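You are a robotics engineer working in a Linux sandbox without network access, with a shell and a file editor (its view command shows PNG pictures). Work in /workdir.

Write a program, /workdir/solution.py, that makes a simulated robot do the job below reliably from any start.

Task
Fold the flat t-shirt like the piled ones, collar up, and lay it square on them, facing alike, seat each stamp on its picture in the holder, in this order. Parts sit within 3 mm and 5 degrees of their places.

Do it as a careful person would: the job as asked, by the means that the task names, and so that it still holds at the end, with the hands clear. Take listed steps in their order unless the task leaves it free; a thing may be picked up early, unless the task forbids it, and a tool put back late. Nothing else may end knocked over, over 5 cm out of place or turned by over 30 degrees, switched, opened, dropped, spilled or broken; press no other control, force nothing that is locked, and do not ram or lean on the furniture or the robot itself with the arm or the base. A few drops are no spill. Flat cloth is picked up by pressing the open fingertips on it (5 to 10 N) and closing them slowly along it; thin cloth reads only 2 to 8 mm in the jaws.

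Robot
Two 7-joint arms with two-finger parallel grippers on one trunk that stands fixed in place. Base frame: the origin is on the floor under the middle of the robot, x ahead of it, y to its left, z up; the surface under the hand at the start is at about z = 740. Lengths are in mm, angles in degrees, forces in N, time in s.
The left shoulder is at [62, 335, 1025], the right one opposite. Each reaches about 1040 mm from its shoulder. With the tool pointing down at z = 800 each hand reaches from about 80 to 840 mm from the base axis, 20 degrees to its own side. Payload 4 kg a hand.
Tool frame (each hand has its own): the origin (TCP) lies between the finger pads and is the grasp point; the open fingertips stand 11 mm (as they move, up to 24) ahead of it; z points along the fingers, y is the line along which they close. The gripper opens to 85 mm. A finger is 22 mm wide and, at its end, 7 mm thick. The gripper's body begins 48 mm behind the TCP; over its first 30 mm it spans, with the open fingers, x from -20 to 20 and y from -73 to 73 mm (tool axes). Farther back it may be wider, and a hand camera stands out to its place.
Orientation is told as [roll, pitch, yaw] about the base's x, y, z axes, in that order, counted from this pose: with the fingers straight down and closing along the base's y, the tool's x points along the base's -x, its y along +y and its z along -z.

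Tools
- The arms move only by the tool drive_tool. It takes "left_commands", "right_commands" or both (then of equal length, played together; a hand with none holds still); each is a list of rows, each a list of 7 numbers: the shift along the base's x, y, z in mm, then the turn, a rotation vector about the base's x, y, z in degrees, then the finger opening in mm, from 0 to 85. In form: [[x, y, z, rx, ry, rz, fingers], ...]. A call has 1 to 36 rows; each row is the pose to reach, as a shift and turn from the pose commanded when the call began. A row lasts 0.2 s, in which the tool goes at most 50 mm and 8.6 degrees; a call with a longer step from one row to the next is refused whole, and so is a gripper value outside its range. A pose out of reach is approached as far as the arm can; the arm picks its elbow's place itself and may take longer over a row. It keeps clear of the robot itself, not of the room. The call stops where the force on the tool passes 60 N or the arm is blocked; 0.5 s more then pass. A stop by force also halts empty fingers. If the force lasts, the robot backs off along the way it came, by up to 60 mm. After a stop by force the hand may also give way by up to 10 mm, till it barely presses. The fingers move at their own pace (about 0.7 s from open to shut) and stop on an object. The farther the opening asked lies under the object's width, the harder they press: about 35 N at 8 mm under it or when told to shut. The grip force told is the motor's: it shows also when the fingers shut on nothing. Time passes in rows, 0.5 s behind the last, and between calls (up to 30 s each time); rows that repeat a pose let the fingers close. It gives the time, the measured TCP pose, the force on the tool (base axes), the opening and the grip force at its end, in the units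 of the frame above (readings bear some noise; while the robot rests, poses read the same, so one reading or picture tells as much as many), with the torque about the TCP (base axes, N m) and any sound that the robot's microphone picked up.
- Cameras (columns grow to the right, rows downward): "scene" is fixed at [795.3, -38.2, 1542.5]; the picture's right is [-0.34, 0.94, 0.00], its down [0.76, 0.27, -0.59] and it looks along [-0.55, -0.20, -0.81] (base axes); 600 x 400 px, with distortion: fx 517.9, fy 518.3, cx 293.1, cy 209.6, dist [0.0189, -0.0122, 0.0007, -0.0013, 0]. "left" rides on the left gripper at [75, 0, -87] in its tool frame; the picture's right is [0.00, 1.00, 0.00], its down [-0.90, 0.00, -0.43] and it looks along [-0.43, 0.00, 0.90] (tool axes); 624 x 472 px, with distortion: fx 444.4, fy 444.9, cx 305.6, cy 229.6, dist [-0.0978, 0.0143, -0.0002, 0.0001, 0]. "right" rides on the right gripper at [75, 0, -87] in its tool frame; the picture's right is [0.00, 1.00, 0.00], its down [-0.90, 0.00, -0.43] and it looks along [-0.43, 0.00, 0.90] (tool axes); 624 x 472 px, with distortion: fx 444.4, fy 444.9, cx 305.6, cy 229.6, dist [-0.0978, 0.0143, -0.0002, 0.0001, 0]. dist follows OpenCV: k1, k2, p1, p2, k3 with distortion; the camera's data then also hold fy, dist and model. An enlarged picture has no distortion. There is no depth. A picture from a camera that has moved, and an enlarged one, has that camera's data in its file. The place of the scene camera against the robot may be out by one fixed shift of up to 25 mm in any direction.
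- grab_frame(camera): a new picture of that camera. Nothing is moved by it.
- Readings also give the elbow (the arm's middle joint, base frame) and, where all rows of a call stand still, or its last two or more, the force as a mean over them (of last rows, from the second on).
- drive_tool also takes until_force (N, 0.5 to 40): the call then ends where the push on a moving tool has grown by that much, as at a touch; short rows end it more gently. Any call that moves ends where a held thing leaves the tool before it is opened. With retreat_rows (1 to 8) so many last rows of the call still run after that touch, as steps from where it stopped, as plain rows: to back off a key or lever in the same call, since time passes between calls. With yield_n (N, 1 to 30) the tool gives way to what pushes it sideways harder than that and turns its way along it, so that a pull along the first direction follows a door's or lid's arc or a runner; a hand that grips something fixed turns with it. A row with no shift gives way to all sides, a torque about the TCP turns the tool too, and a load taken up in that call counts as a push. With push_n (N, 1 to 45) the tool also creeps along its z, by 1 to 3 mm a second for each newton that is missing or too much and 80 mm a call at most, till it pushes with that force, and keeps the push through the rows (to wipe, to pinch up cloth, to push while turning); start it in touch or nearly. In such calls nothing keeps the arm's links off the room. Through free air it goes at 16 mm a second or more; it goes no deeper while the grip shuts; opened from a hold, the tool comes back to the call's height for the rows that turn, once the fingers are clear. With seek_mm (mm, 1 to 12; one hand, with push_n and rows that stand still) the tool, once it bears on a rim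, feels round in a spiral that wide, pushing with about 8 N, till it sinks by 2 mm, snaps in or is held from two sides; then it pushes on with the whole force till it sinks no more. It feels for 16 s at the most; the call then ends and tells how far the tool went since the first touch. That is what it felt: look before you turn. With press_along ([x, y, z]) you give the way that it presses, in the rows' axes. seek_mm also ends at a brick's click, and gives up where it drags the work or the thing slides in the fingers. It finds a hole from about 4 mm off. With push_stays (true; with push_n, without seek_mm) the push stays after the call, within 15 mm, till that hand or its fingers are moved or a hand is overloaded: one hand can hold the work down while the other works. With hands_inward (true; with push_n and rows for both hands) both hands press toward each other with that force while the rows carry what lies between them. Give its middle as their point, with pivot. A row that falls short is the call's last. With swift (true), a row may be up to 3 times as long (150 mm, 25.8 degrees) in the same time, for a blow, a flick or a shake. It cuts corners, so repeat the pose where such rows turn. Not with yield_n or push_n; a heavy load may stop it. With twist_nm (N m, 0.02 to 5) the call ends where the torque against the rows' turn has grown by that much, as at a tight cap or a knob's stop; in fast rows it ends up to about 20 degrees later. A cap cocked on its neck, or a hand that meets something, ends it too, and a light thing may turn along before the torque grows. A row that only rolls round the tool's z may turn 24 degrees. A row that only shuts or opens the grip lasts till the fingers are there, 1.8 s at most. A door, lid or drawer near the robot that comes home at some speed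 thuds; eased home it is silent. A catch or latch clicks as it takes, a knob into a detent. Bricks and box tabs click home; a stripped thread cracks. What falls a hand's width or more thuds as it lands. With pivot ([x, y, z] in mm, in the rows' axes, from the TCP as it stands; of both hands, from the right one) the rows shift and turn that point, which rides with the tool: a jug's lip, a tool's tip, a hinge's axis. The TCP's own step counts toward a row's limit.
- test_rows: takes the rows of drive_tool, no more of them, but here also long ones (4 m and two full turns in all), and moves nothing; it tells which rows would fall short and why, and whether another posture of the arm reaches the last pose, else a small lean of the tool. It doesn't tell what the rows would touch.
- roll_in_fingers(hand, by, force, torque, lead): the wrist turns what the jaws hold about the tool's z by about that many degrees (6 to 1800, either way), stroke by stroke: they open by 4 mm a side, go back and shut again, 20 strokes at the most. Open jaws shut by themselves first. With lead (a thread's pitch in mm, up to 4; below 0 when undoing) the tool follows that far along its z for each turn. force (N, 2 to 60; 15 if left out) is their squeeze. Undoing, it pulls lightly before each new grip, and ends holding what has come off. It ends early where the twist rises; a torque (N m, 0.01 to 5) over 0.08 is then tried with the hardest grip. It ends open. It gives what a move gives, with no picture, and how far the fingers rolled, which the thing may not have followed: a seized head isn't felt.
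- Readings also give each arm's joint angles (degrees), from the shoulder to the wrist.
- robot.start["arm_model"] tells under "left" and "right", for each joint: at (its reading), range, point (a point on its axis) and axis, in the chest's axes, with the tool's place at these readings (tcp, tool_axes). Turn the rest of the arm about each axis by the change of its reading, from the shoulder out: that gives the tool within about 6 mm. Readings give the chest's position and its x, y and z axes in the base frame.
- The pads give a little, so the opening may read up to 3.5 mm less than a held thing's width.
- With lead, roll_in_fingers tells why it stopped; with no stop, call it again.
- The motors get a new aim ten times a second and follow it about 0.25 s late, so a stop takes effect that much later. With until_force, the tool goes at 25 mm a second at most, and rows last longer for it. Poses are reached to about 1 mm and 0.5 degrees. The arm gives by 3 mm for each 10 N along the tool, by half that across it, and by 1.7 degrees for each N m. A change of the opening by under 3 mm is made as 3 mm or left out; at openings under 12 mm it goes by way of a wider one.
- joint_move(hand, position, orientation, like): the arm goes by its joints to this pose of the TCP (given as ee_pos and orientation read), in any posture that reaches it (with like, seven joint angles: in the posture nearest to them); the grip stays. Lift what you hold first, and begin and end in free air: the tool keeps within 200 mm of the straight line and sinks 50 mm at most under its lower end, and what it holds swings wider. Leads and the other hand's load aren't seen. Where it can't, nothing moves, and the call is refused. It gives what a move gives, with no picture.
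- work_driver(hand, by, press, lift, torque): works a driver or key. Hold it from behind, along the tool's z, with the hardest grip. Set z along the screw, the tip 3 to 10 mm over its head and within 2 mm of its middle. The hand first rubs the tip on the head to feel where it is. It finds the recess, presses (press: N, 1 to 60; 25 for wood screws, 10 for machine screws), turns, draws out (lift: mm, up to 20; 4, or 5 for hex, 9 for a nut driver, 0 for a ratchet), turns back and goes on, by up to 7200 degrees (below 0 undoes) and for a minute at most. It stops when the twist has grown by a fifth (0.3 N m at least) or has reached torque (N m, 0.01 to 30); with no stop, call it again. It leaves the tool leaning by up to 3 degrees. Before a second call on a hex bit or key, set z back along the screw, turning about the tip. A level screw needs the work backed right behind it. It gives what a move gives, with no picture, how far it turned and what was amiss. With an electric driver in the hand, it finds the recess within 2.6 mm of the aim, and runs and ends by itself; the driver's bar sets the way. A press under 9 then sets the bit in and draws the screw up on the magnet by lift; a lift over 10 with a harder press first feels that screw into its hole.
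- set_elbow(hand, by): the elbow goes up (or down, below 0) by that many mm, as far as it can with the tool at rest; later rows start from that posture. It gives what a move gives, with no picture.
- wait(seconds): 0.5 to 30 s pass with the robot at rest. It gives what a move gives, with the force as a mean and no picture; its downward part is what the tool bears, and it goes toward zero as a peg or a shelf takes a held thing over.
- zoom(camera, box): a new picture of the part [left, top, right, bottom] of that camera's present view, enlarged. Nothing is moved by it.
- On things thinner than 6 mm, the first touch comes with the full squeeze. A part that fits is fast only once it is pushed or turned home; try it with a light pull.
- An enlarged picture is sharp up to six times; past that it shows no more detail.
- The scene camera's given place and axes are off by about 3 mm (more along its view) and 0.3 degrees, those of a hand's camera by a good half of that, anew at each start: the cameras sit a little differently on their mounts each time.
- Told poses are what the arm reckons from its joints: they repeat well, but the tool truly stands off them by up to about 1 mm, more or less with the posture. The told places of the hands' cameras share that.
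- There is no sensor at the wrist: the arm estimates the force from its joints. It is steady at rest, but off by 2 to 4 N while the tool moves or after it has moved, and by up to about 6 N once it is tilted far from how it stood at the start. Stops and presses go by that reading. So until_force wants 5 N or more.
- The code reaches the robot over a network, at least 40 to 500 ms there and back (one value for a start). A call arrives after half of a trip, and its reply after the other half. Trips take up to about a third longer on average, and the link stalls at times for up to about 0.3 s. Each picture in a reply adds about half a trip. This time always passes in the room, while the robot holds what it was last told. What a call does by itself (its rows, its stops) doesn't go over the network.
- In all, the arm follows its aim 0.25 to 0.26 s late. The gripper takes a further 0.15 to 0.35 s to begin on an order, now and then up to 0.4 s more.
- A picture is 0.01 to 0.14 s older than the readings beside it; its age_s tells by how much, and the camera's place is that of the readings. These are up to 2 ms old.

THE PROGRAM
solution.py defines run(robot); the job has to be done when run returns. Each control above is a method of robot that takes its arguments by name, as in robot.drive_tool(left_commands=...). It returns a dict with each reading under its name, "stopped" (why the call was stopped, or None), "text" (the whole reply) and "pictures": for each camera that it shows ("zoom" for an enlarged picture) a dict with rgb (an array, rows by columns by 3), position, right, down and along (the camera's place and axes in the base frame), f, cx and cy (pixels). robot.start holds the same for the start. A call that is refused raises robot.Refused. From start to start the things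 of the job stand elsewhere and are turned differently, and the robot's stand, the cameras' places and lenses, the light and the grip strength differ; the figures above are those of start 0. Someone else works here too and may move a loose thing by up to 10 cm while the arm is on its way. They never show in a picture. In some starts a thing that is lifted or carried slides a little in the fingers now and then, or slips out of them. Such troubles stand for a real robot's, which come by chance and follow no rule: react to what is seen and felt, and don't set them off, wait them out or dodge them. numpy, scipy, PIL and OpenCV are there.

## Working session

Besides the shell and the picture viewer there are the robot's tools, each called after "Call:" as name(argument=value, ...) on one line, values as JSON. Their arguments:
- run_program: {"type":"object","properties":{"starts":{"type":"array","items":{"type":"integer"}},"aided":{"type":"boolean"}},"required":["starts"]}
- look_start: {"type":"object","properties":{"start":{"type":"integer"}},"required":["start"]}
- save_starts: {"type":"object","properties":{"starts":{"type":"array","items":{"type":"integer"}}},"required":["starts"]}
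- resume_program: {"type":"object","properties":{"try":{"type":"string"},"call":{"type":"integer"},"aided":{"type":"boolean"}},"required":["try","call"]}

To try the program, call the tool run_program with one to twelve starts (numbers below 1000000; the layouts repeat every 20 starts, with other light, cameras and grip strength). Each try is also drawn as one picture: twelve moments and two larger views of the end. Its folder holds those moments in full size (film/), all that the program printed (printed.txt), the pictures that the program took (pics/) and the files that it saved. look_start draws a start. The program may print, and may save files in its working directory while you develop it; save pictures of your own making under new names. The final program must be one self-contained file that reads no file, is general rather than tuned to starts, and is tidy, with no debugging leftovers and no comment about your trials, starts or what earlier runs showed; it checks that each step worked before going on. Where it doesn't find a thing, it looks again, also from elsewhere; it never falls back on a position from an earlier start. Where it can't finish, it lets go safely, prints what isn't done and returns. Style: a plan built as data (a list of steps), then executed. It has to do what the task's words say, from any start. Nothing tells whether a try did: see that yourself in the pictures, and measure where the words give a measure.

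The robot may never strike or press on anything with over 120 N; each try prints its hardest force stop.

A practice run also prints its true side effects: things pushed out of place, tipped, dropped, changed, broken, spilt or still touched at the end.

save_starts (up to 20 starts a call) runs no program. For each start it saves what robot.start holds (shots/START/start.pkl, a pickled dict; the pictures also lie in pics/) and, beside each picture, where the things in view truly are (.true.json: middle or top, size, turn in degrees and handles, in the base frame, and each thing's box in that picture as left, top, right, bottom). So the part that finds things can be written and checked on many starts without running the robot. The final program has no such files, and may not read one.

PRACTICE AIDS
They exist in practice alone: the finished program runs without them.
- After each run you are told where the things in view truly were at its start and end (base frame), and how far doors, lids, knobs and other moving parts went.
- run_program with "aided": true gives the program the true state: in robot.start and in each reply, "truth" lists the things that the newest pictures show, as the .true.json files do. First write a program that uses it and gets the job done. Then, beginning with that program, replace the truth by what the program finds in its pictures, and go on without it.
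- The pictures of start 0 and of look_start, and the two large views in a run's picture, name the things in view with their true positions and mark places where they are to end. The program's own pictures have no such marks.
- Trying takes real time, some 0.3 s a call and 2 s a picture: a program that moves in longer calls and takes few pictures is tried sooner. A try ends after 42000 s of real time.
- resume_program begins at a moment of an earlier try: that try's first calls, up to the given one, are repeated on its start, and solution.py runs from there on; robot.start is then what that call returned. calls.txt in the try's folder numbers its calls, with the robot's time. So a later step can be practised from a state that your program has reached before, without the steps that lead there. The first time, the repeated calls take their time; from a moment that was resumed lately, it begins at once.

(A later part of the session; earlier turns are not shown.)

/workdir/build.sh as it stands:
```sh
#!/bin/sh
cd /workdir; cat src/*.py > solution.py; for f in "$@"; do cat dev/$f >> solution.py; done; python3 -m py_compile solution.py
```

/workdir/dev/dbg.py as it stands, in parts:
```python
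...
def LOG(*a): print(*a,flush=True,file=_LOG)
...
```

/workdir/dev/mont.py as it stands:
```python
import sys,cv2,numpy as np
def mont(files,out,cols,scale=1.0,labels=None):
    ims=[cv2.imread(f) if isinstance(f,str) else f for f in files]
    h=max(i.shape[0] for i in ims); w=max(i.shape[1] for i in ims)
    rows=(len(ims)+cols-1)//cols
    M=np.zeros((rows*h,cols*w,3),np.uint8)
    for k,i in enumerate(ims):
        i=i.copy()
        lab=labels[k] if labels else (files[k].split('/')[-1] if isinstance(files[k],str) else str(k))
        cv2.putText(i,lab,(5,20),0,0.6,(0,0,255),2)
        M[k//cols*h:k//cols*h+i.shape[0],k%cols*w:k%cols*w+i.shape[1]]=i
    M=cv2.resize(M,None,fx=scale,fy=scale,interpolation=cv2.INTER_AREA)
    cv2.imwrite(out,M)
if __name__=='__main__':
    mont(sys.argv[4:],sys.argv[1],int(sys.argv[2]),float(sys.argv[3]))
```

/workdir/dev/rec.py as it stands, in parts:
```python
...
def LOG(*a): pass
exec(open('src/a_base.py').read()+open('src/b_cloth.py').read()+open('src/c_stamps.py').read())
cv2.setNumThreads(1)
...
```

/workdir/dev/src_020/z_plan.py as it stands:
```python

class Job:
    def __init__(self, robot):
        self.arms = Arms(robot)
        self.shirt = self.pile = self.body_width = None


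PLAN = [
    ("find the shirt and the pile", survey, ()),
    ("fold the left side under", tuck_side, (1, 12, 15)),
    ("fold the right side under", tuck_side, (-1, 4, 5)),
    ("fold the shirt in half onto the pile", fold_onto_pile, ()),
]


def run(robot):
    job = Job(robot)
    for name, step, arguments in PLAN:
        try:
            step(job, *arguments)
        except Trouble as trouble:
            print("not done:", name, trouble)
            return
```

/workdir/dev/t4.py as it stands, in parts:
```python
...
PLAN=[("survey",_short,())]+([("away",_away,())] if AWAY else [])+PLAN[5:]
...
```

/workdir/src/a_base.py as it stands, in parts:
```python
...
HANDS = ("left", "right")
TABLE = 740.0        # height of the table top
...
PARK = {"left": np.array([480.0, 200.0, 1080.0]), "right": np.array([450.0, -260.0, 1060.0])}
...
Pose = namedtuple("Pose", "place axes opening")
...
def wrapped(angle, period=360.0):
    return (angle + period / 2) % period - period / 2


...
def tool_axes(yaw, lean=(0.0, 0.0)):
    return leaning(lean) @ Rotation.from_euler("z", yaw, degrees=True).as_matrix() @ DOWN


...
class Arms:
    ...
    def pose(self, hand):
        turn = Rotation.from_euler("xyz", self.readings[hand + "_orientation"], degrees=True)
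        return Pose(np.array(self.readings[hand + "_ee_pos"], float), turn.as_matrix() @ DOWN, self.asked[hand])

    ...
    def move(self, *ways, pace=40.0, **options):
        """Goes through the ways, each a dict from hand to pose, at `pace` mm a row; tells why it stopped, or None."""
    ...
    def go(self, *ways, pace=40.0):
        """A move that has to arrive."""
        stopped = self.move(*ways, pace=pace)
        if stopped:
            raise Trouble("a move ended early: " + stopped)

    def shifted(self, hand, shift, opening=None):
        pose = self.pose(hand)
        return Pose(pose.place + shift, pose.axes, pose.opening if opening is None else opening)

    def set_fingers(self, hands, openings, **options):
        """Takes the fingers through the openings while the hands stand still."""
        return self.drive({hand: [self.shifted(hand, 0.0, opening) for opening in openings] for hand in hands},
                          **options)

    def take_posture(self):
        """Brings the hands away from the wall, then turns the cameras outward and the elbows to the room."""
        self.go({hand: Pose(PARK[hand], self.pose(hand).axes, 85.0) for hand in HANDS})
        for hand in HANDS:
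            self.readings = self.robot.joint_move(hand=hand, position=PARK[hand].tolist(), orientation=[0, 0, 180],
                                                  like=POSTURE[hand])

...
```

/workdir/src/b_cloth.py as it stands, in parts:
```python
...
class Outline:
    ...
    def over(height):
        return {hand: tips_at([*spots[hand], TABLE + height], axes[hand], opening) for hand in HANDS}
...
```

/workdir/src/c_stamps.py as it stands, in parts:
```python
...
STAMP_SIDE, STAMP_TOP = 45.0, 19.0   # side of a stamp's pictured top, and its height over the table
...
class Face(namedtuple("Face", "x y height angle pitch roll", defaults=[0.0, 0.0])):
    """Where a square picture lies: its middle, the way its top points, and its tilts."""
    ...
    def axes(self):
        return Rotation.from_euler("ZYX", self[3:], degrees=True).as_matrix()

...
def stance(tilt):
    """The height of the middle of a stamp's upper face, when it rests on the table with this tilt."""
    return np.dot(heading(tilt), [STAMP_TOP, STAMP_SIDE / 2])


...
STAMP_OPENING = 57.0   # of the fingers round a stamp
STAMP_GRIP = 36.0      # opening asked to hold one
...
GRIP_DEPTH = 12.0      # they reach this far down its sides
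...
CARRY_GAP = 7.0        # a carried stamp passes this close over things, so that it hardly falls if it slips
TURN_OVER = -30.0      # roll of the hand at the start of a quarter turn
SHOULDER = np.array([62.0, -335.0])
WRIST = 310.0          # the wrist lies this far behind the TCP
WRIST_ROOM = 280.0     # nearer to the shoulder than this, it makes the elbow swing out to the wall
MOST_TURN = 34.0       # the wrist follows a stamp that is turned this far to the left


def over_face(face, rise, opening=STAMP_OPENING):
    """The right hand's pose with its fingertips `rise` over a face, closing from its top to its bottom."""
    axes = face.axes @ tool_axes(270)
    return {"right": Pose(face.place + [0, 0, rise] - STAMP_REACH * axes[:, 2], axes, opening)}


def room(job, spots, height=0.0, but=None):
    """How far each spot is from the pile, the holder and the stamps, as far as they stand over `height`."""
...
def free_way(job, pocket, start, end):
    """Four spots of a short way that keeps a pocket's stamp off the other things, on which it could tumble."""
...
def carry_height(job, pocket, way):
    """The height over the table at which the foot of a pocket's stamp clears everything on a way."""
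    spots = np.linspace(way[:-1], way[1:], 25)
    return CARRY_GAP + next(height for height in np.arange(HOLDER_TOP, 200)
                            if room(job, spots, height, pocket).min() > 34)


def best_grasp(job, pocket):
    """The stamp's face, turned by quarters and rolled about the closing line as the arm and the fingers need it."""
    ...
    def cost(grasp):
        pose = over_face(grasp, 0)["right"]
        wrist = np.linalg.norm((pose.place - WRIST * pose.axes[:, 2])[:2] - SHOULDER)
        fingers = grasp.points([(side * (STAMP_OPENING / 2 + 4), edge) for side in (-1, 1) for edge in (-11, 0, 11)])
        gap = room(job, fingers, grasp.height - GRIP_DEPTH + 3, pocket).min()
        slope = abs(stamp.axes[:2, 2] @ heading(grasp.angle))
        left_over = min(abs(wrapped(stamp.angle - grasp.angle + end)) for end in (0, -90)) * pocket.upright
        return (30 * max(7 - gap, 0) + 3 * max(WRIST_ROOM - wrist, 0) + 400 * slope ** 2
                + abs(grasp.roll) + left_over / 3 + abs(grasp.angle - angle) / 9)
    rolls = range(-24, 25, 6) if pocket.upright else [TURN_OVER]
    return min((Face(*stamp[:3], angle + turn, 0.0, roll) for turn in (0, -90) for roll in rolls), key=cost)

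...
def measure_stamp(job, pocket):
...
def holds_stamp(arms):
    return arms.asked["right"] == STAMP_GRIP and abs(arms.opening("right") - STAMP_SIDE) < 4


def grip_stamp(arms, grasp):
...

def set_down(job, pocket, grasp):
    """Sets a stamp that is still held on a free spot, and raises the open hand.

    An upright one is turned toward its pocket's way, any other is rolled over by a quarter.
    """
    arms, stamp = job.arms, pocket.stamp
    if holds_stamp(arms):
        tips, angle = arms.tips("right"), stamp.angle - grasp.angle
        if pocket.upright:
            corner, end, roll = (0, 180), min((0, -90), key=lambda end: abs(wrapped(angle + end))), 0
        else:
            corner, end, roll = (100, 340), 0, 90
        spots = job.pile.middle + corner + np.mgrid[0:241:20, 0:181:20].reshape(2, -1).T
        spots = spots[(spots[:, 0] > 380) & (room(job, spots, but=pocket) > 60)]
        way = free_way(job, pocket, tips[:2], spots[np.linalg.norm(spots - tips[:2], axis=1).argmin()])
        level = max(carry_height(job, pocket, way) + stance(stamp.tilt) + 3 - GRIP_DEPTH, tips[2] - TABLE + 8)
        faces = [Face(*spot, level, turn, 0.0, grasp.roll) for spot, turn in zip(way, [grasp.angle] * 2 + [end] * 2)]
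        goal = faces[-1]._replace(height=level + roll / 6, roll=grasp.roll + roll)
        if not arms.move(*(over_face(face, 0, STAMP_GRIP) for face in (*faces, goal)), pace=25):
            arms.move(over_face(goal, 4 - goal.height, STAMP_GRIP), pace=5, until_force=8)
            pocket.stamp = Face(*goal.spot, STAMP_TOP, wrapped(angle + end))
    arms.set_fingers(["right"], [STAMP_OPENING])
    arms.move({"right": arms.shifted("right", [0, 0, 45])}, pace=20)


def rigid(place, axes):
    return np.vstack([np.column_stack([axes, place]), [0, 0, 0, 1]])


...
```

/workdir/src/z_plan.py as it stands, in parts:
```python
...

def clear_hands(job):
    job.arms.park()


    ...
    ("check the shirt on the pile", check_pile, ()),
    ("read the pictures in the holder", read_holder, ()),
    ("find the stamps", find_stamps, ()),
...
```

```bash
cd /workdir; cat src/b_cloth.py; for f in dbg.py away.py t4.py t7.py t8.py v.py t6.py; do echo "## $f"; cat dev/$f; done
```

```text
# ---------------------------------------------------------------- seeing cloth

PILE_TOP = 40.0      # height of the pile over the table
PILE_RIM = 32.0      # height at which its outline shows
LAID_RIM = 54.0      # the same for a shirt laid on it


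class Outline:
    """A shirt from above, flat or folded, in a frame at the middle of its near edge that points to the collar."""

    def __init__(self, blob):
        self.middle = blob.middle
        rough = Frame(blob.middle, edge_angle(blob.rim))
        self.trace(blob.rim, Frame(rough.spot(rough.local(blob.rim)[:, 0].min(), 0.0), rough.angle))
        body = np.arange(0.12 * self.length, min(0.8 * self.length, 225))
        centres = (self.edge(1, body) + self.edge(-1, body)) / 2
        slope, offset = np.polyfit(body, centres, 1)
        near = np.median(self.near(offset + np.arange(-60, 60)))
        self.trace(blob.rim, Frame(self.frame.spot(near, offset + slope * near),
                                   self.frame.angle + math.degrees(math.atan(slope))))
        self.collar = self.find_collar()

    def trace(self, rim, frame):
        self.frame, self.rim = frame, frame.local(rim)
        self.length = self.rim[:, 0].max()

    def extreme(self, axis, sign, places):
        """The rim's outermost coordinate along an axis, at places on the other axis."""
        near = np.abs(self.rim[:, 1 - axis] - np.asarray(places, float)[..., None]) < 1.6
        values = np.where(near, sign * self.rim[:, axis], -np.inf).max(-1)
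        return sign * np.where(np.isfinite(values), values, 0.0)

    def edge(self, side, along):
        return self.extreme(1, side, along)

    def near(self, across):
        return self.extreme(0, -1, across)

    def far(self, across):
        return self.extreme(0, 1, across)

    def width(self, first, last):
        along = np.arange(first, last)
        return float(np.median(self.edge(1, along) - self.edge(-1, along)))

    def find_collar(self):
        """How far across the collar's middle lies: it is a notch between two peaks in the far edge."""
        across = np.arange(-160, 161)
        far = ndimage.gaussian_filter1d(self.far(across), 1.5)
        middles = np.arange(70, len(across) - 70)
        peaks = np.max([far[middles - half] + far[middles + half] for half in range(46, 62)], 0) / 2
        return float(across[middles[peaks.argmax()]])

    def __str__(self):
        return "%.0f x %.0f mm at %.0f, %.0f, turned %.1f degrees" % (
            self.length, np.ptp(self.rim[:, 1]), *self.frame.spot(self.length / 2, 0.0), self.frame.angle)


def cloth_mask(seen):
    return ndimage.binary_opening((seen.yellow > 0.16) & (seen.warm > 0.3) & ~seen.hidden, iterations=2)


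def cloth_blobs(picture, height):
    seen = colours(picture)
    return blobs(picture, cloth_mask(seen), seen.hidden, height, 6000)


def overlook(hand, spot):
    """A hand's pose for a view of the table round a spot, clear of the trunk, the wall and the other hand."""
    if hand == "left":
        eye = np.clip(spot, [400, 0], [680, 320])
        return camera_on(eye, eye, 570)
    eye = np.clip(np.add(spot, [100, 0]), [470, -320], [720, 0])
    return camera_on(np.clip(np.subtract(spot, [15, 0]), eye - [150, 110], eye + [0, 110]), eye, 430)


def find_cloth(arms, hand, spots, height, fits):
    """Looks at the spots in turn, and again at any cloth that the picture cuts, till a whole one fits."""
    for spot in spots:
        for _ in range(3):
            arms.move({hand: overlook(hand, spot)})
            found = sorted(cloth_blobs(arms.picture(hand), height), key=lambda blob: np.linalg.norm(blob.middle - spot))
            for blob in found:
                if blob.whole and fits(blob):
                    return Outline(blob)
            cut = [blob for blob in found if not blob.whole and np.linalg.norm(blob.middle - spot) < 250]
            if not cut:
                break
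            spot = cut[0].middle - [25, 0]
    return None


def look_at_shirt(job):
    spots = [(520, 100), (620, 120), (440, 220)]
    if job.shirt:
        spots.insert(0, job.shirt.frame.spot(0.45 * job.shirt.length, 0.0))
    job.arms.go({"right": overlook("right", job.pile.middle)})
    shirt = find_cloth(job.arms, "left", spots, 5.0, lambda blob: blob.area > 45000 and np.ptp(blob.rim[:, 0]) > 300)
    if shirt is None:
        raise Trouble("the shirt is not to be seen lying open")
    job.shirt_stayed = job.shirt is not None and np.linalg.norm(shirt.middle - job.shirt.middle) < 4
    job.shirt = shirt
    LOG("shirt:", job.shirt)


def look_at_pile(job, height=PILE_RIM):
    spots = [(400, -310), (560, -310), (400, -150)]
    if job.pile:
        spots.insert(0, job.pile.middle)
    pile = find_cloth(job.arms, "right", spots, height,
                      lambda blob: blob.area > 25000 and np.ptp(blob.rim, axis=0).max() < 340)
    if pile is None:
        raise Trouble("the pile is not to be seen")
    job.pile = pile
    LOG("pile:", pile)


def lies_as_seen(arms, hand, shirt):
    """Whether, near the fingers, a hand's camera shows no table inside the shirt's outline and no cloth outside."""
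    picture = arms.picture(hand)
    seen = colours(picture)
    pixels = np.argwhere((seen.lit & ~seen.hidden)[::12, ::12]) * 12
    spots = back_project(picture, pixels[:, ::-1], 8.0)
    near = np.linalg.norm(spots - arms.tips(hand)[:2], axis=1) < 130
    rim, pixels = shirt.rim[::4].astype(np.float32), tuple(pixels[near].T)
    depth = np.array([cv2.pointPolygonTest(rim, tuple(spot), True) for spot in shirt.frame.local(spots[near])])
    wrong = (cloth_mask(seen)[pixels] & (depth < -12)) | ((seen.warm[pixels] < 0.22) & (depth > 12))
    LOG("as seen", hand, "%.3f" % wrong.mean())
    return wrong.sum() <= 0.04 * wrong.size


def survey(job):
    """Turns both cameras to the table, well clear of the wall, and finds the pile and the shirt."""
    job.arms.take_posture()
    look_at_pile(job)
    look_at_shirt(job)
    job.body_width = job.shirt.width(30, 200)


# ---------------------------------------------------------------- folding

TUCK_UP = [(15, 70), (55, 130), (115, 172), (175, 180)]   # way of the fold line: inward, and height
TUCK_DOWN = [(150, 150), (60, 62), (30, 35)]
PINCH_LEAN = {"left": 24.0, "right": 2.0}    # of the hands side by side, so that they keep clear of each other
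CARRY_LEAN = {"left": 36.0, "right": 2.0}
TUNE = dict(spread={1: (-7, -4), -1: (1, 7)}, half=60, gather=14, open=80, far={1: 1.0, -1: 1.0})


def pinch(job, spots, axes, opening, least):
    """Presses the open fingertips on the shirt at the spots and closes them along it, on at least so much cloth."""
    arms = job.arms

    def over(height):
        return {hand: tips_at([*spots[hand], TABLE + height], axes[hand], opening) for hand in HANDS}
    arms.go(over(90), over(35))
    if not job.shirt_stayed and not all(lies_as_seen(arms, hand, job.shirt) for hand in HANDS):
        raise Trouble("the shirt has moved")
    arms.go(over(5), pace=10)
    arms.set_fingers(HANDS, [opening, *np.linspace(opening, 0, round(opening / 13) + 1)], push_n=7)
    if min(arms.opening(hand) for hand in HANDS) < least:
        raise Trouble("the pinch holds too little cloth")


def fold_line(job, side, hem_width):
    """The ends of a side's fold line in the shirt's frame; `hem_width` is the width with that side still open."""
    shirt, half = job.shirt, job.pile.width(40, 170) / 2 - 3
    flap = job.body_width / 2 - half + TUNE["spread"][side][0]
    hem = np.median(shirt.edge(-side, np.arange(15, 60))) + side * (hem_width - flap)
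    shoulder = shirt.collar + side * (half - TUNE["spread"][side][1])
    top = max(shirt.far(shoulder + side * 15), shirt.far(shoulder - side * 15) - 15)
    return np.array([[np.clip(shirt.near(hem), -6, 6) + 18, hem], [top - 22, shoulder]])


def is_tucked(shirt, side, ends):
    """Whether a side's edge runs straight and near to its fold line."""
    along = np.arange(*ends[:, 0])
    beyond = side * (shirt.edge(side, along) - np.interp(along, *ends.T))
    LOG("tucked %.0f %.0f" % (beyond.max(), beyond.max() - np.median(beyond)))
    return beyond.max() < min(45, np.median(beyond) + 22)


def swing_under(job, side, ends):
    """Lifts the shirt by a fold line till the side hangs, and lays it down again with the side beneath."""
    arms = job.arms
    spots = dict(zip(("right", "left"), job.shirt.frame.spot(*ends.T)))
    line = Frame(spots["right"], bearing(spots["left"] - spots["right"]))
    axes = {"right": tool_axes(180 + line.angle), "left": tool_axes(180 + line.angle, 22 * line.along)}
    pinch(job, spots, axes, 42, 1.5)
    held = {hand: line.local(arms.tips(hand))[0] for hand in HANDS}
    held["left"] += 2

    def at(inward, height, opening=0.0):
        return {hand: tips_at(line.point(held[hand], -side * inward * TUNE["far"][side], height), axes[hand], opening) for hand in HANDS}
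    arms.move(*(at(*way) for way in TUCK_UP), pace=28)
    arms.go(*(at(*way) for way in TUCK_DOWN), pace=25)
    arms.go(at(-2, 10), pace=15)
    arms.set_fingers(HANDS, [20])
    arms.go(at(-6, 40, 20), pace=15)
    arms.go(at(-6, 200, 20))


def tuck_side(job, side):
    """Folds a side of the shirt under, and looks anew each time till it is seen to lie folded."""
    hem_width = job.shirt.width(15, 60)
    for _ in range(4):
        try:
            swing_under(job, side, fold_line(job, side, hem_width))
        except Trouble as trouble:
            print("trying again:", trouble)
            job.arms.let_go()
        look_at_shirt(job)
        if is_tucked(job.shirt, side, fold_line(job, side, hem_width)):
            return
    raise Trouble("the side does not stay folded")


def side_by_side(frame, hand, pitch=0.0, roll=0.0):
    """Axes of a hand on a line across the frame; `roll` goes from 0 at the pinch to 1 for the carry."""
    lean = PINCH_LEAN[hand] + roll * (CARRY_LEAN[hand] - PINCH_LEAN[hand])
    return leaning(pitch * frame.along) @ tool_axes(270 + frame.angle, -lean * frame.across)


def pinch_middle(job):
    """Pinches the folded strip through all its layers on its middle line, and gives that line's frame."""
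    arms = job.arms
    for least in (5.5, 5.5, 3.0, 3.0):
        look_at_pile(job)
        strip, fold = job.shirt, job.shirt.length / 2 - 5
        near_fold = np.arange(fold - 20, fold + 20)
        centre = np.median(strip.edge(1, near_fold) + strip.edge(-1, near_fold)) / 2
        line = Frame(strip.frame.spot(fold, centre), strip.frame.angle)
        axes = {hand: side_by_side(line, hand) for hand in HANDS}
        arms.go({"left": Pose(line.point(0, 170, 300), axes["left"], 60),
                 "right": Pose(line.point(-60, -200, 300), axes["right"], 60)})
        try:
            pinch(job, {"left": line.spot(0.0, TUNE["half"]), "right": line.spot(0.0, -TUNE["half"])}, axes, TUNE["open"], least)
            return line
        except Trouble as trouble:
            print("trying again:", trouble)
        arms.let_go()
        arms.park()
        look_at_shirt(job)
    raise Trouble("the folded strip cannot be picked up")


def fold_onto_pile(job):
    """Lifts the strip by its middle line, so that it hangs in half, and lays it on the pile, collar end first.

    While it hangs the hands draw together, or the sleeves' weight would swing the sides open.
    """
    arms = job.arms
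    source = pinch_middle(job)
    target = Frame(job.pile.frame.spot(job.pile.length / 2 - 105, 0.0), job.pile.frame.angle)
    held = {hand: source.local(arms.tips(hand))[1] for hand in HANDS}

    def at(frame, along, height, pitch, gather, roll=1.0, opening=0.0):
        return {hand: tips_at(frame.point(along, held[hand] - np.sign(held[hand]) * gather * TUNE["gather"], height),
                              side_by_side(frame, hand, pitch, roll), opening) for hand in HANDS}
    arms.go(at(source, 0, 130, 10, 0.7, roll=0.8), at(source, 0, 270, 20, 1), pace=25)
    arms.go(at(target, 260, 270, 28, 1), pace=35)
    arms.go(at(target, 260, PILE_TOP + 202, 28, 1), at(target, 197, PILE_TOP + 148, 18, 1),
            at(target, 118, PILE_TOP + 82, 2, 0.5), pace=20)
    arms.go(at(target, 36, PILE_TOP + 22, -16, 0), pace=18)
    if min(arms.opening(hand) for hand in HANDS) < 1.5:
        raise Trouble("the shirt has slipped from the fingers")
    arms.set_fingers(HANDS, [26])
    arms.go(at(target, 29, PILE_TOP + 60, -16, 0, opening=26), pace=15)
    arms.go(at(target, 80, PILE_TOP + 190, -8, 0, opening=26))
    arms.park()


def check_pile(job):
    """Compares the laid shirt's outline and collar with the pile as it was."""
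    before = job.pile
    look_at_pile(job, LAID_RIM)
    top = job.pile
    rim = before.frame.local(top.frame.spot(*top.rim.T))
    edges = np.abs([rim.min(0) - before.rim.min(0), rim.max(0) - before.rim.max(0)]).max()
    size = np.abs(np.ptp(rim, axis=0) - np.ptp(before.rim, axis=0)).max()
    print("laid shirt: edges within %.0f mm and size within %.0f mm of the pile's, collar %.0f mm off its middle"
          % (edges, size, abs(top.collar)))
    if edges > 60:
        raise Trouble("the shirt does not lie folded on the pile")
    if max(edges, size, abs(top.collar)) > 25:
        print("not done: the shirt is not quite square on the pile")
## dbg.py

# ---- development only
import time as _time, sys as _sys
_T0=_time.time(); _drive=Arms.drive; _N=[0]; HOOK=[None]; _LOG=open('dbg.txt','w')
def _logged(self,rows,**o):
    r=_drive(self,rows,**o); L=self.readings; f=lambda v:' '.join('%.0f'%x for x in v)
    fr=_sys._getframe(1)
    while fr.f_code.co_name in ('move','go','set_fingers'): fr=fr.f_back
    print('  #%s t%.0f w%.0f'%(fr.f_code.co_name[:8],L['time_s'],_time.time()-_T0),' | '.join('%s %s F %s op %.1f E %s j7 %.0f'%(h[0],f(self.tips(h)),f(L[h+'_force']),L[h+'_opening'],f(L[h+'_elbow']),L[h+'_joint angles'][6]) for h in rows),(r or '')[:160],flush=True,file=_LOG)
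    if HOOK[0]: HOOK[0](self,fr.f_code.co_name,rows,o)
    return r
Arms.drive=_logged
def zoom_at(arms,P,half):
    pic=arms.robot.start['pictures'].get('scene') or arms.picture('scene')
    arms.robot.start['pictures']['scene']=pic
    x,y=project(pic,P); r=half*pic['f']/((np.array(P)-pic['position'])@pic['along'])
    x=np.clip(x,r,600-r); y=np.clip(y,r*.75,400-r*.75)
    if x>-1e3: arms.robot.zoom(camera='scene',box=[int(max(0,x-r)),int(max(0,y-r*.75)),int(min(600,x+r)),int(min(400,y+r*.75))])
def hook_cloth(arms,name,rows,o):
    if name in ('tuck_side','fold_onto_pile') and arms.asked['left']==0:
        P=(arms.tips('left')+arms.tips('right'))/2; P[2]=(P[2]+740)/2
        zoom_at(arms,P,300)
def LOG(*a): print(*a,flush=True,file=_LOG)
np.set_printoptions(suppress=True,precision=1,linewidth=200)
## away.py

AWAY=True
## t4.py

def _short(job):
    job.arms.take_posture(); look_at_pile(job)
def _away(job):
    """dev: drag the flat shirt out of the way"""
    look_at_shirt(job); s=job.shirt; arms=job.arms
    spots={'right':s.frame.spot(110,-135),'left':s.frame.spot(380,-170)}
    axes={'right':tool_axes(180),'left':tool_axes(180,(22,0))}; job.shirt_stayed=True
    pinch(job,spots,axes,42,0.5)
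    at=lambda y,h,o=0:{k:tips_at([spots[k][0],spots[k][1]+y,TABLE+h],axes[k],o) for k in HANDS}
    arms.move(at(0,80),at(300,80),at(300,25)); arms.set_fingers(HANDS,[30]); arms.rise(); arms.park()
PLAN=[("survey",_short,())]+([("away",_away,())] if AWAY else [])+PLAN[5:]
_print=print
def print(*a,**k):
    if not(a and a[0]=='done:'): _print(*a,**k)
## t7.py

# dev: let go of stamps at awkward places, or turn them over first
import os as _os
_S=int(_os.getcwd().split('start')[-1]); _rng=np.random.default_rng(_S); _dropped=set(); _carry=carry_stamp
def carry_stamp(job,pocket,hold):
    i=job.pockets.index(pocket)
    if i in _dropped: return _carry(job,pocket,hold)
    _dropped.add(i); arms=job.arms; label=pocket.label
    others=[p.stamp for p in job.pockets if not p.filled and p is not pocket]
    if others and _rng.random()<0.6:
        o=others[_rng.integers(len(others))]; a=_rng.uniform(20,160)*_rng.choice([1,1,-1])
        f=Face(*(o.spot+_rng.uniform(22,42)*heading(a)),0,pocket.stamp.angle+_rng.uniform(-15,15)); foot=36
        arms.go(hold.putting(pocket.stamp,foot),hold.putting(f,foot),pace=25)
    else:
        d=(2-i)*POCKET_PITCH+_rng.uniform(30,56); f=Face(*label.points([_rng.uniform(-2,2),d])[:2],0,label.angle); foot=HOLDER_TOP+7
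        arms.go(hold.putting(pocket.stamp,60),hold.putting(f,60),hold.putting(f,foot),pace=30)
    LOG('DROP',i,np.round(f.spot-job.pockets[1].label.spot),foot)
    arms.set_fingers(['right'],[STAMP_OPENING]); raise Trouble('drop')
## t8.py

def _k(job):
    arms=job.arms; arms.take_posture()
    for spot,ang,r0,r1 in [((500,-20),0,-30,60),((620,-60),0,-30,60),((560,-100),-90,-30,60),((560,-100),-45,-30,60)]:
        f=Face(*spot,120,ang,0,r0)
        LOG('CASE',spot,ang)
        arms.move(over_face(f,0))
        for r in (0,30,r1):
            st=arms.move(over_face(f._replace(roll=r),0)); LOG(r,st,np.round(arms.readings['right_joint angles']),np.round(attitude(arms.pose('right').axes)),arms.readings['text'][:200].replace('\n',' ') if st else '')
        arms.move(over_face(f._replace(roll=0),60)); LOG(np.round(arms.readings['right_joint angles']))
        arms.take_posture()
PLAN=[('k',_k,())]
## v.py

KINDS=dict(H={},I=dict(spread={1:(-10,-7),-1:(-2,4)},far={1:1.0,-1:1.06},gather=16),J=dict(gather=10))
VARIANTS={40:'H',64:'H',97:'H',48:'H',60:'I',84:'I',117:'I',68:'I',80:'J',104:'J',137:'J',88:'J'}
## t6.py

import os as _os
def _variant(job):
    s=int(_os.getcwd().split('start')[-1])
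    n=VARIANTS.get(s,''); TUNE.update(KINDS.get(n,{})); LOG('variant',s,n)
    if 'lean' in TUNE:
        v=TUNE['lean']; PINCH_LEAN.update(left=v[0],right=v[2]); CARRY_LEAN.update(left=v[1],right=v[3])
def _truth(job,frame,cam):
    r=job.arms.robot.grab_frame(camera=cam)
    for t in r.get('truth',[]):
        if 'stamped' in t['name']: LOG('TRUTH top',t['top_z'],'corners',*[(*frame.local(c).round().astype(int).tolist(),int(c[2]-740)) for c in t['own_corners']+[t['neck']]])
def _strip(job):
    s=job.shirt; _truth(job,Frame(s.frame.spot(0,s.collar),s.frame.angle),'scene')
def _before(job):
    job.F=F=job.pile.frame; LOG('PILE',*F.origin,F.angle,job.pile.length,job.pile.width(40,170))
def _eval(job):
    F=job.F; _truth(job,F,'right')
    job.arms.move({'right':Pose(np.array([700,-330,1060.]),tool_axes(180),85)})
    ax=tool_axes(270,(0,-52))
    job.arms.move({'left':Pose(F.point(115,260,260),ax,85)},{'left':Pose(F.point(115,230,75),ax,85)})
    job.arms.picture('left')
    job.arms.move({'left':Pose(F.point(115,260,260),ax,85)}); job.arms.park()
def _hook(arms,name,rows,o):
    if name=='pinch' and arms.asked['left']==0 and attitude(arms.pose('left').axes)[0]%360>230:
        zoom_at(arms,(arms.tips('left')+arms.tips('right'))/2+[0,0,100],200)
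#HOOK[0]=_hook
PLAN=[("v",_variant,())]+PLAN[:3]+[("s",_strip,())]+PLAN[3:4]+[("b",_before,())]+PLAN[4:5]+[("e",_eval,())]+PLAN[5:]
_print=print
def print(*a,**k):
    if not(a and a[0]=='done:'): _print(*a,**k)
```

```bash
cd /workdir; ls runs | tail -20; for d in runs/026_*; do echo $d; cat $d/dbg.txt 2>/dev/null| cut -c1-220 | head -40; done; cat dev/kin.py | head -60
```

```text
023_start68
023_start80
023_start9
024_start10
024_start11
024_start16
024_start2
024_start3
024_start6
024_start60
024_start7
025_start10
025_start11
025_start16
025_start2
025_start3
025_start6
025_start60
025_start7
026_start3
runs/026_start3
  #take_pos t1 w1 l 479 199 1056 F 1 1 1 op 85.1 E 203 347 1420 j7 153 | r 450 -260 1036 F 0 1 -0 op 85.1 E 181 -414 1419 j7 151 
CASE (500, -20) 0
  #_k t22 w13 r 492 -60 887 F 2 2 1 op 57.2 E 248 -79 1306 j7 38 
  #_k t24 w15 r 500 -20 857 F 1 1 2 op 57.2 E 267 -160 1349 j7 60 
0 None [41. 39. 10. 81. -7. 60. 60.] [-90.   0.  -0.] 
  #_k t26 w16 r 500 -19 858 F -0 4 2 op 57.2 E 302 -291 1367 j7 97 
30 None [ 10.  36. -11. 100. -35.  40.  97.] [-90.  -0.  30.] 
  #_k t28 w17 r 500 -16 859 F -0 4 1 op 57.2 E 368 -427 1294 j7 138 stopped in row 5 (right hand): the arm was blocked (upper arm on something outside); the commanded pose is now the measured one
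60 stopped in row 5 (right hand): the arm was blocked (upper arm on something outside); the commanded pose is now the measured one [-16.  51. -31. 107. -60.  39. 138.] [-90.   0.  57.] time_s: 28.4 left_ee_pos: [479.9, 1
  #_k t31 w19 r 500 -20 918 F 2 1 -0 op 57.2 E 253 -178 1366 j7 59 
[39. 36.  8. 76. -5. 69. 59.]
  #take_pos t34 w21 l 480 200 1056 F 0 1 0 op 85.1 E 185 302 1426 j7 -18 | r 451 -260 1036 F -1 2 2 op 85.1 E 147 -304 1436 j7 83 
CASE (620, -60) 0
  #_k t43 w27 r 620 -61 857 F 2 3 0 op 57.2 E 360 -70 1164 j7 60 
  #_k t45 w28 r 621 -60 859 F 0 1 2 op 57.2 E 343 -171 1292 j7 69 
0 None [30. 50. 11. 59. -8. 72. 69.] [-90.   0.  -0.] 
  #_k t47 w30 r 619 -59 858 F 0 2 -1 op 57.2 E 364 -300 1314 j7 96 
30 None [  7.  47.  -7.  76. -30.  55.  96.] [-90.  -0.  30.] 
  #_k t48 w30 r 621 -58 859 F -1 3 0 op 57.2 E 406 -430 1242 j7 126 
60 None [-15.  59. -25.  82. -50.  56. 126.] [-90.   0.  60.] 
  #_k t51 w32 r 620 -61 918 F 0 -2 2 op 57.2 E 337 -184 1306 j7 68 
[29. 48.  8. 52. -7. 80. 68.]
  #take_pos t54 w34 l 480 201 1056 F 0 -1 1 op 85.1 E 185 302 1426 j7 -18 | r 450 -258 1035 F 2 2 1 op 85.1 E 148 -306 1436 j7 82 
CASE (560, -100) -90
  #_k t62 w39 r 559 -100 859 F -1 4 2 op 57.2 E 420 -169 1171 j7 -13 
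  #_k t64 w40 r 561 -101 859 F -0 1 1 op 57.2 E 276 -125 1322 j7 -4 
0 None [ 45.  44.  38.  79. -28.  66.  -4.] [180.  -0.   0.] 
  #_k t65 w40 r 560 -100 858 F 0 1 -0 op 57.2 E 169 -111 1367 j7 -5 
30 None [ 65.  35.  44. 113. -30.  16.  -5.] [180.  30.  -0.] 
  #_k t67 w42 r 562 -100 858 F 4 2 0 op 57.2 E 157 -36 1310 j7 -20 
60 None [ 73.  47.  36. 133. -34. -39. -20.] [-180.   60.    0.] 
  #_k t70 w43 r 560 -101 919 F -0 0 -1 op 57.2 E 271 -172 1353 j7 -13 
[ 38.  38.  25.  74. -16.  72. -13.]
  #take_pos t72 w45 l 480 201 1056 F -1 1 1 op 85.1 E 185 302 1426 j7 -18 | r 451 -259 1036 F 0 1 1 op 85.1 E 144 -283 1434 j7 -3 
CASE (560, -100) -45
  #_k t78 w49 r 560 -101 858 F 2 3 2 op 57.2 E 393 -114 1164 j7 24 
  #_k t79 w50 r 560 -99 859 F -1 0 -0 op 57.2 E 287 -160 1336 j7 34 
0 None [ 38.  42.  24.  79. -18.  63.  34.] [-135.   -0.    0.] 
  #_k t81 w51 r 561 -100 858 F -0 2 -1 op 57.2 E 259 -285 1393 j7 70 
30 None [ 14.  29.  -3. 112. -46.  17.  70.] [-135.   21.   21.] 
import pickle,numpy as np
from scipy.spatial.transform import Rotation as Rot
from scipy.optimize import least_squares
M=pickle.load(open('/workdir/shots/0/start.pkl','rb'))['arm_model']
def fk(h,q):
    m=M[h]; P=np.array(m['point']+[m['tcp']],float); A=np.array(m['axis']); T=np.array(m['tool_axes']).T
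    for i in range(7):
        R=Rot.from_rotvec(A[i]/np.linalg.norm(A[i])*np.radians(q[i]-m['at'][i])).as_matrix()
        P[i+1:]=(P[i+1:]-P[i])@R.T+P[i]; A[i+1:]=A[i+1:]@R.T; T=R@T
    return P+[0,0,1024.8],T
def ik(h,p,R,q0):
    lo,hi=np.array(M[h]['range']).T
    def f(q):
        P,T=fk(h,q); return np.r_[P[-1]-p,Rot.from_matrix(T@R.T).as_rotvec()*300,0.02*q[2],0.02*q[4]]
    r=least_squares(f,np.clip(q0,lo+1,hi-1),bounds=(lo,hi)); return r.x,np.linalg.norm(r.fun[:6])
```

View /workdir/start0/pics/000_scene.png

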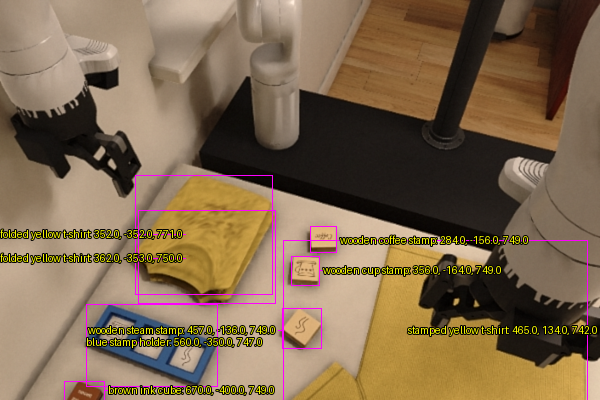

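```bash
cd /workdir; ls shots | tr '\n' ' '; python3 dev/mont.py dev/m.jpg 5 0.62 $(for i in $(seq 0 19); do echo shots/$i/pics/*scene.png; done)
```

```text
0 1 10 11 12 13 14 15 16 17 18 19 2 3 4 5 6 7 8 9 
```

View /workdir/dev/m.jpg

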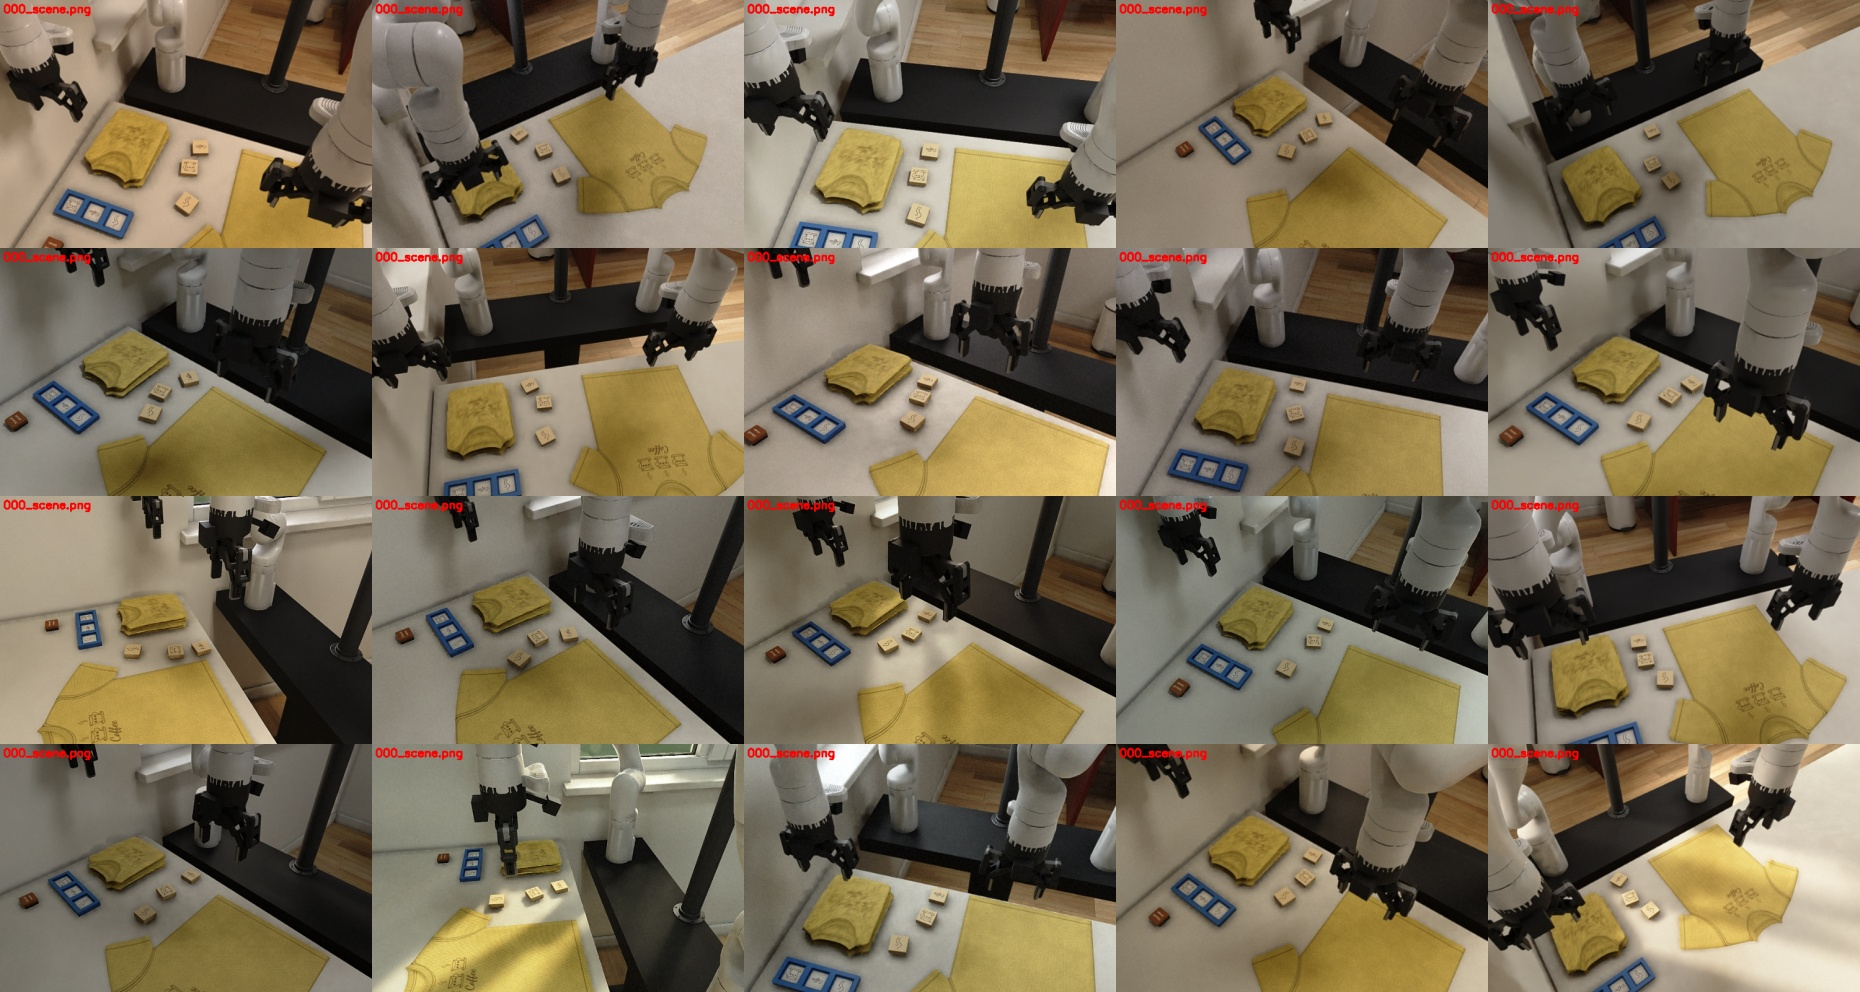

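```bash
cd /workdir; cp src/c_stamps.py dev/c_stamps_026.txt; python3 - <<'E'
import re
p='src/c_stamps.py'; s=open(p).read()
s=s.replace('''TURN_OVER = -30.0      # roll of the hand at the start of a quarter turn
''','''TURNED_OVER = Face(570.0, -80.0, 0.0, -90.0, 0.0, 60.0)   # here the arm has room to end a quarter turn
''')
s=s.replace('''WRIST_ROOM = 280.0     # nearer to the shoulder than this, it makes the elbow swing out to the wall
''','''WRIST_ROOM = 280.0     # nearer to the shoulder than this, it makes the elbow swing out to the wall
WRIST_REACH = 715.0    # and it gets no farther than this
''')
s=s.replace('''        return (30 * max(7 - gap, 0) + 3 * max(WRIST_ROOM - wrist, 0) + 400 * slope ** 2
                + abs(grasp.roll) + left_over / 3 + abs(grasp.angle - angle) / 9)
    rolls = range(-24, 25, 6) if pocket.upright else [TURN_OVER]
''','''        return (30 * max(7 - gap, 0) + 3 * max(WRIST_ROOM - wrist, wrist - WRIST_REACH, 0) + 400 * slope ** 2
                + abs(grasp.roll - rolls[0]) + left_over / 3 + abs(grasp.angle - angle) / 9)
    rolls = (0, -6, 6, -12, 12, -18, 18, -24, 24) if pocket.upright else (-30, -24, -18, -12, -6, 0)
''')
a=s.index('def set_down'); b=s.index('def rigid')
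s=s[:a]+'''def shift_stamp(job, pocket, grasp):
    """Lowers the held stamp on a free spot; an upright one turned toward its pocket's way, any other rolled over."""
    arms, stamp = job.arms, pocket.stamp
    tips, angle = arms.tips("right"), stamp.angle - grasp.angle
    end = min((0, -90), key=lambda end: abs(wrapped(angle + end)))
    goal = Face(*tips[:2], 0.0, end, 0.0, grasp.roll) if pocket.upright else TURNED_OVER
    spots = job.pile.middle + np.mgrid[0:281:20, 180:361:20].reshape(2, -1).T
    under_hand = spots - 60 * over_face(goal, 0)["right"].axes[:2, 2]
    spots = spots[(spots[:, 0] > 380) & (room(job, [spots, under_hand], but=pocket).min(0) > 60)]
    way = free_way(job, pocket, tips[:2], spots[np.linalg.norm(spots - goal.spot, axis=1).argmin()])
    rise = stance(stamp.tilt if pocket.upright else 67) + 3 - GRIP_DEPTH
    level = max(carry_height(job, pocket, way) + rise, tips[2] - TABLE + 8)
    goal = Face(*way[-1], level, *goal[3:])
    faces = [Face(*way[0], level, *grasp[3:]), Face(*way[1], level, grasp.angle), Face(*way[2], level, goal.angle), goal]
    if not arms.move(*(over_face(face, 0, STAMP_GRIP) for face in faces), pace=25):
        arms.move(over_face(goal, 4 - level, STAMP_GRIP), pace=5, until_force=8)
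    pocket.stamp = Face(*arms.tips("right")[:2], STAMP_TOP, wrapped(angle + goal.angle))


def release_stamp(job, pocket, grasp):
    """Sets down a stamp that is still held, and raises the open hand."""
    arms = job.arms
    if holds_stamp(arms) and not pocket.filled:
        shift_stamp(job, pocket, grasp)
    arms.set_fingers(["right"], [STAMP_OPENING])
    arms.move({"right": arms.shifted("right", [0, 0, 45])}, pace=20)
    if not pocket.upright:
        arms.rise()
        arms.take_posture(["right"])


'''+s[b:]
s=s.replace("if holds_stamp(arms) and not pocket.filled:","if holds_stamp(arms):")
s=s.replace("        set_down(job, pocket, grasp)\n","        release_stamp(job, pocket, grasp)\n")
open(p,'w').write(s)
p='src/a_base.py'; s=open(p).read()
s=s.replace('''    def take_posture(self):
        """Brings the hands away from the wall, then turns the cameras outward and the elbows to the room."""
        self.go({hand: Pose(PARK[hand], self.pose(hand).axes, 85.0) for hand in HANDS})
        for hand in HANDS:
''','''    def take_posture(self, hands=HANDS):
        """Brings the hands away from the wall, then turns the cameras outward and the elbows to the room."""
        self.go({hand: Pose(PARK[hand], self.pose(hand).axes, 85.0) for hand in hands})
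        for hand in hands:
''')
open(p,'w').write(s)
p='src/z_plan.py'; s=open(p).read()
s=s.replace('''def clear_hands(job):''','''def make_room(job):
    job.arms.go({"left": Pose(PARK["left"] + [-30, 200, 0], tool_axes(250), 85.0)})


def clear_hands(job):''')
s=s.replace('''    ("read the pictures in the holder"''','''    ("take the left hand aside", make_room, ()),
    ("read the pictures in the holder"''')
open(p,'w').write(s)
E
grep -n "def shift_stamp" -A36 src/c_stamps.py
```

```text
423:def shift_stamp(job, pocket, grasp):
424-    """Lowers the held stamp on a free spot; an upright one turned toward its pocket's way, any other rolled over."""
425-    arms, stamp = job.arms, pocket.stamp
426-    tips, angle = arms.tips("right"), stamp.angle - grasp.angle
427-    end = min((0, -90), key=lambda end: abs(wrapped(angle + end)))
428-    goal = Face(*tips[:2], 0.0, end, 0.0, grasp.roll) if pocket.upright else TURNED_OVER
429-    spots = job.pile.middle + np.mgrid[0:281:20, 180:361:20].reshape(2, -1).T
430-    under_hand = spots - 60 * over_face(goal, 0)["right"].axes[:2, 2]
431-    spots = spots[(spots[:, 0] > 380) & (room(job, [spots, under_hand], but=pocket).min(0) > 60)]
432-    way = free_way(job, pocket, tips[:2], spots[np.linalg.norm(spots - goal.spot, axis=1).argmin()])
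433-    rise = stance(stamp.tilt if pocket.upright else 67) + 3 - GRIP_DEPTH
434-    level = max(carry_height(job, pocket, way) + rise, tips[2] - TABLE + 8)
435-    goal = Face(*way[-1], level, *goal[3:])
436-    faces = [Face(*way[0], level, *grasp[3:]), Face(*way[1], level, grasp.angle), Face(*way[2], level, goal.angle), goal]
437-    if not arms.move(*(over_face(face, 0, STAMP_GRIP) for face in faces), pace=25):
438-        arms.move(over_face(goal, 4 - level, STAMP_GRIP), pace=5, until_force=8)
439-    pocket.stamp = Face(*arms.tips("right")[:2], STAMP_TOP, wrapped(angle + goal.angle))
440-
441-
442-def release_stamp(job, pocket, grasp):
443-    """Sets down a stamp that is still held, and raises the open hand."""
444-    arms = job.arms
445-    if holds_stamp(arms):
446-        shift_stamp(job, pocket, grasp)
447-    arms.set_fingers(["right"], [STAMP_OPENING])
448-    arms.move({"right": arms.shifted("right", [0, 0, 45])}, pace=20)
449-    if not pocket.upright:
450-        arms.rise()
451-        arms.take_posture(["right"])
452-
453-
454-def rigid(place, axes):
455-    return np.vstack([np.column_stack([axes, place]), [0, 0, 0, 1]])
456-
457-
458-class Hold:
459-    """How a stamp sits in the right hand's fingers."""
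```

```bash
cd /workdir; python3 - <<'E'
p='src/c_stamps.py'; s=open(p).read()
s=s.replace('''    rise = stance(stamp.tilt if pocket.upright else 67) + 3 - GRIP_DEPTH
    level = max(carry_height(job, pocket, way) + rise, tips[2] - TABLE + 8)
    goal = Face(*way[-1], level, *goal[3:])
    faces = [Face(*way[0], level, *grasp[3:]), Face(*way[1], level, grasp.angle), Face(*way[2], level, goal.angle), goal]
    if not arms.move(*(over_face(face, 0, STAMP_GRIP) for face in faces), pace=25):
        arms.move(over_face(goal, 4 - level, STAMP_GRIP), pace=5, until_force=8)
''','''    under_tips = STAMP_SIDE / 2 if stamp.tilt or not pocket.upright else STAMP_TOP - GRIP_DEPTH + 3
    level = max(carry_height(job, pocket, way) + under_tips, tips[2] - TABLE + 8)
    faces = [Face(*spot, level, turn, 0.0, roll) for spot, turn, roll
             in zip(way, [grasp.angle] * 2 + [goal.angle] * 2, np.linspace(grasp.roll, goal.roll, 4))]
    if not arms.move(*(over_face(face, 0, STAMP_GRIP) for face in faces), pace=25):
        arms.move(over_face(faces[-1], 4 - level, STAMP_GRIP), pace=5, until_force=8)
''')
s=s.replace('''    if not pocket.upright:
        arms.rise()
        arms.take_posture(["right"])
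''','')
open(p,'w').write(s)
p='src/a_base.py'; s=open(p).read()
s=s.replace("def take_posture(self, hands=HANDS):","def take_posture(self):").replace('''for hand in hands})
        for hand in hands:
            self.readings = self.robot.joint''','''for hand in HANDS})
        for hand in HANDS:
            self.readings = self.robot.joint''')
open(p,'w').write(s)
E
diff <(cat src/a_base.py) <(head -285 solution.py) | head
./build.sh dbg.py away.py t4.py t7.py; grep -n "PLAN\[" dev/t4.py
```

```text
12:PLAN=[("survey",_short,())]+([("away",_away,())] if AWAY else [])+PLAN[5:]
```

```bash
cd /workdir; cat > dev/t9.py <<'E'

# dev: tip one stamp onto its edge first
import os as _os
_S=int(_os.getcwd().split('start')[-1])
def _tip(job):
    p=job.pockets[_S%3]; measure_stamp(job,p); p.upright=False
    g=best_grasp(job,p); LOG('TIP',np.round(g)); grip_stamp(job.arms,g); release_stamp(job,p,g); p.upright=True
_i=[n for n,_,_ in PLAN].index("find the stamps")+1+_S%3
PLAN.insert(_i,("tip",_tip,()))
E
./build.sh dbg.py away.py t4.py t9.py
```

```text
(no output)
```

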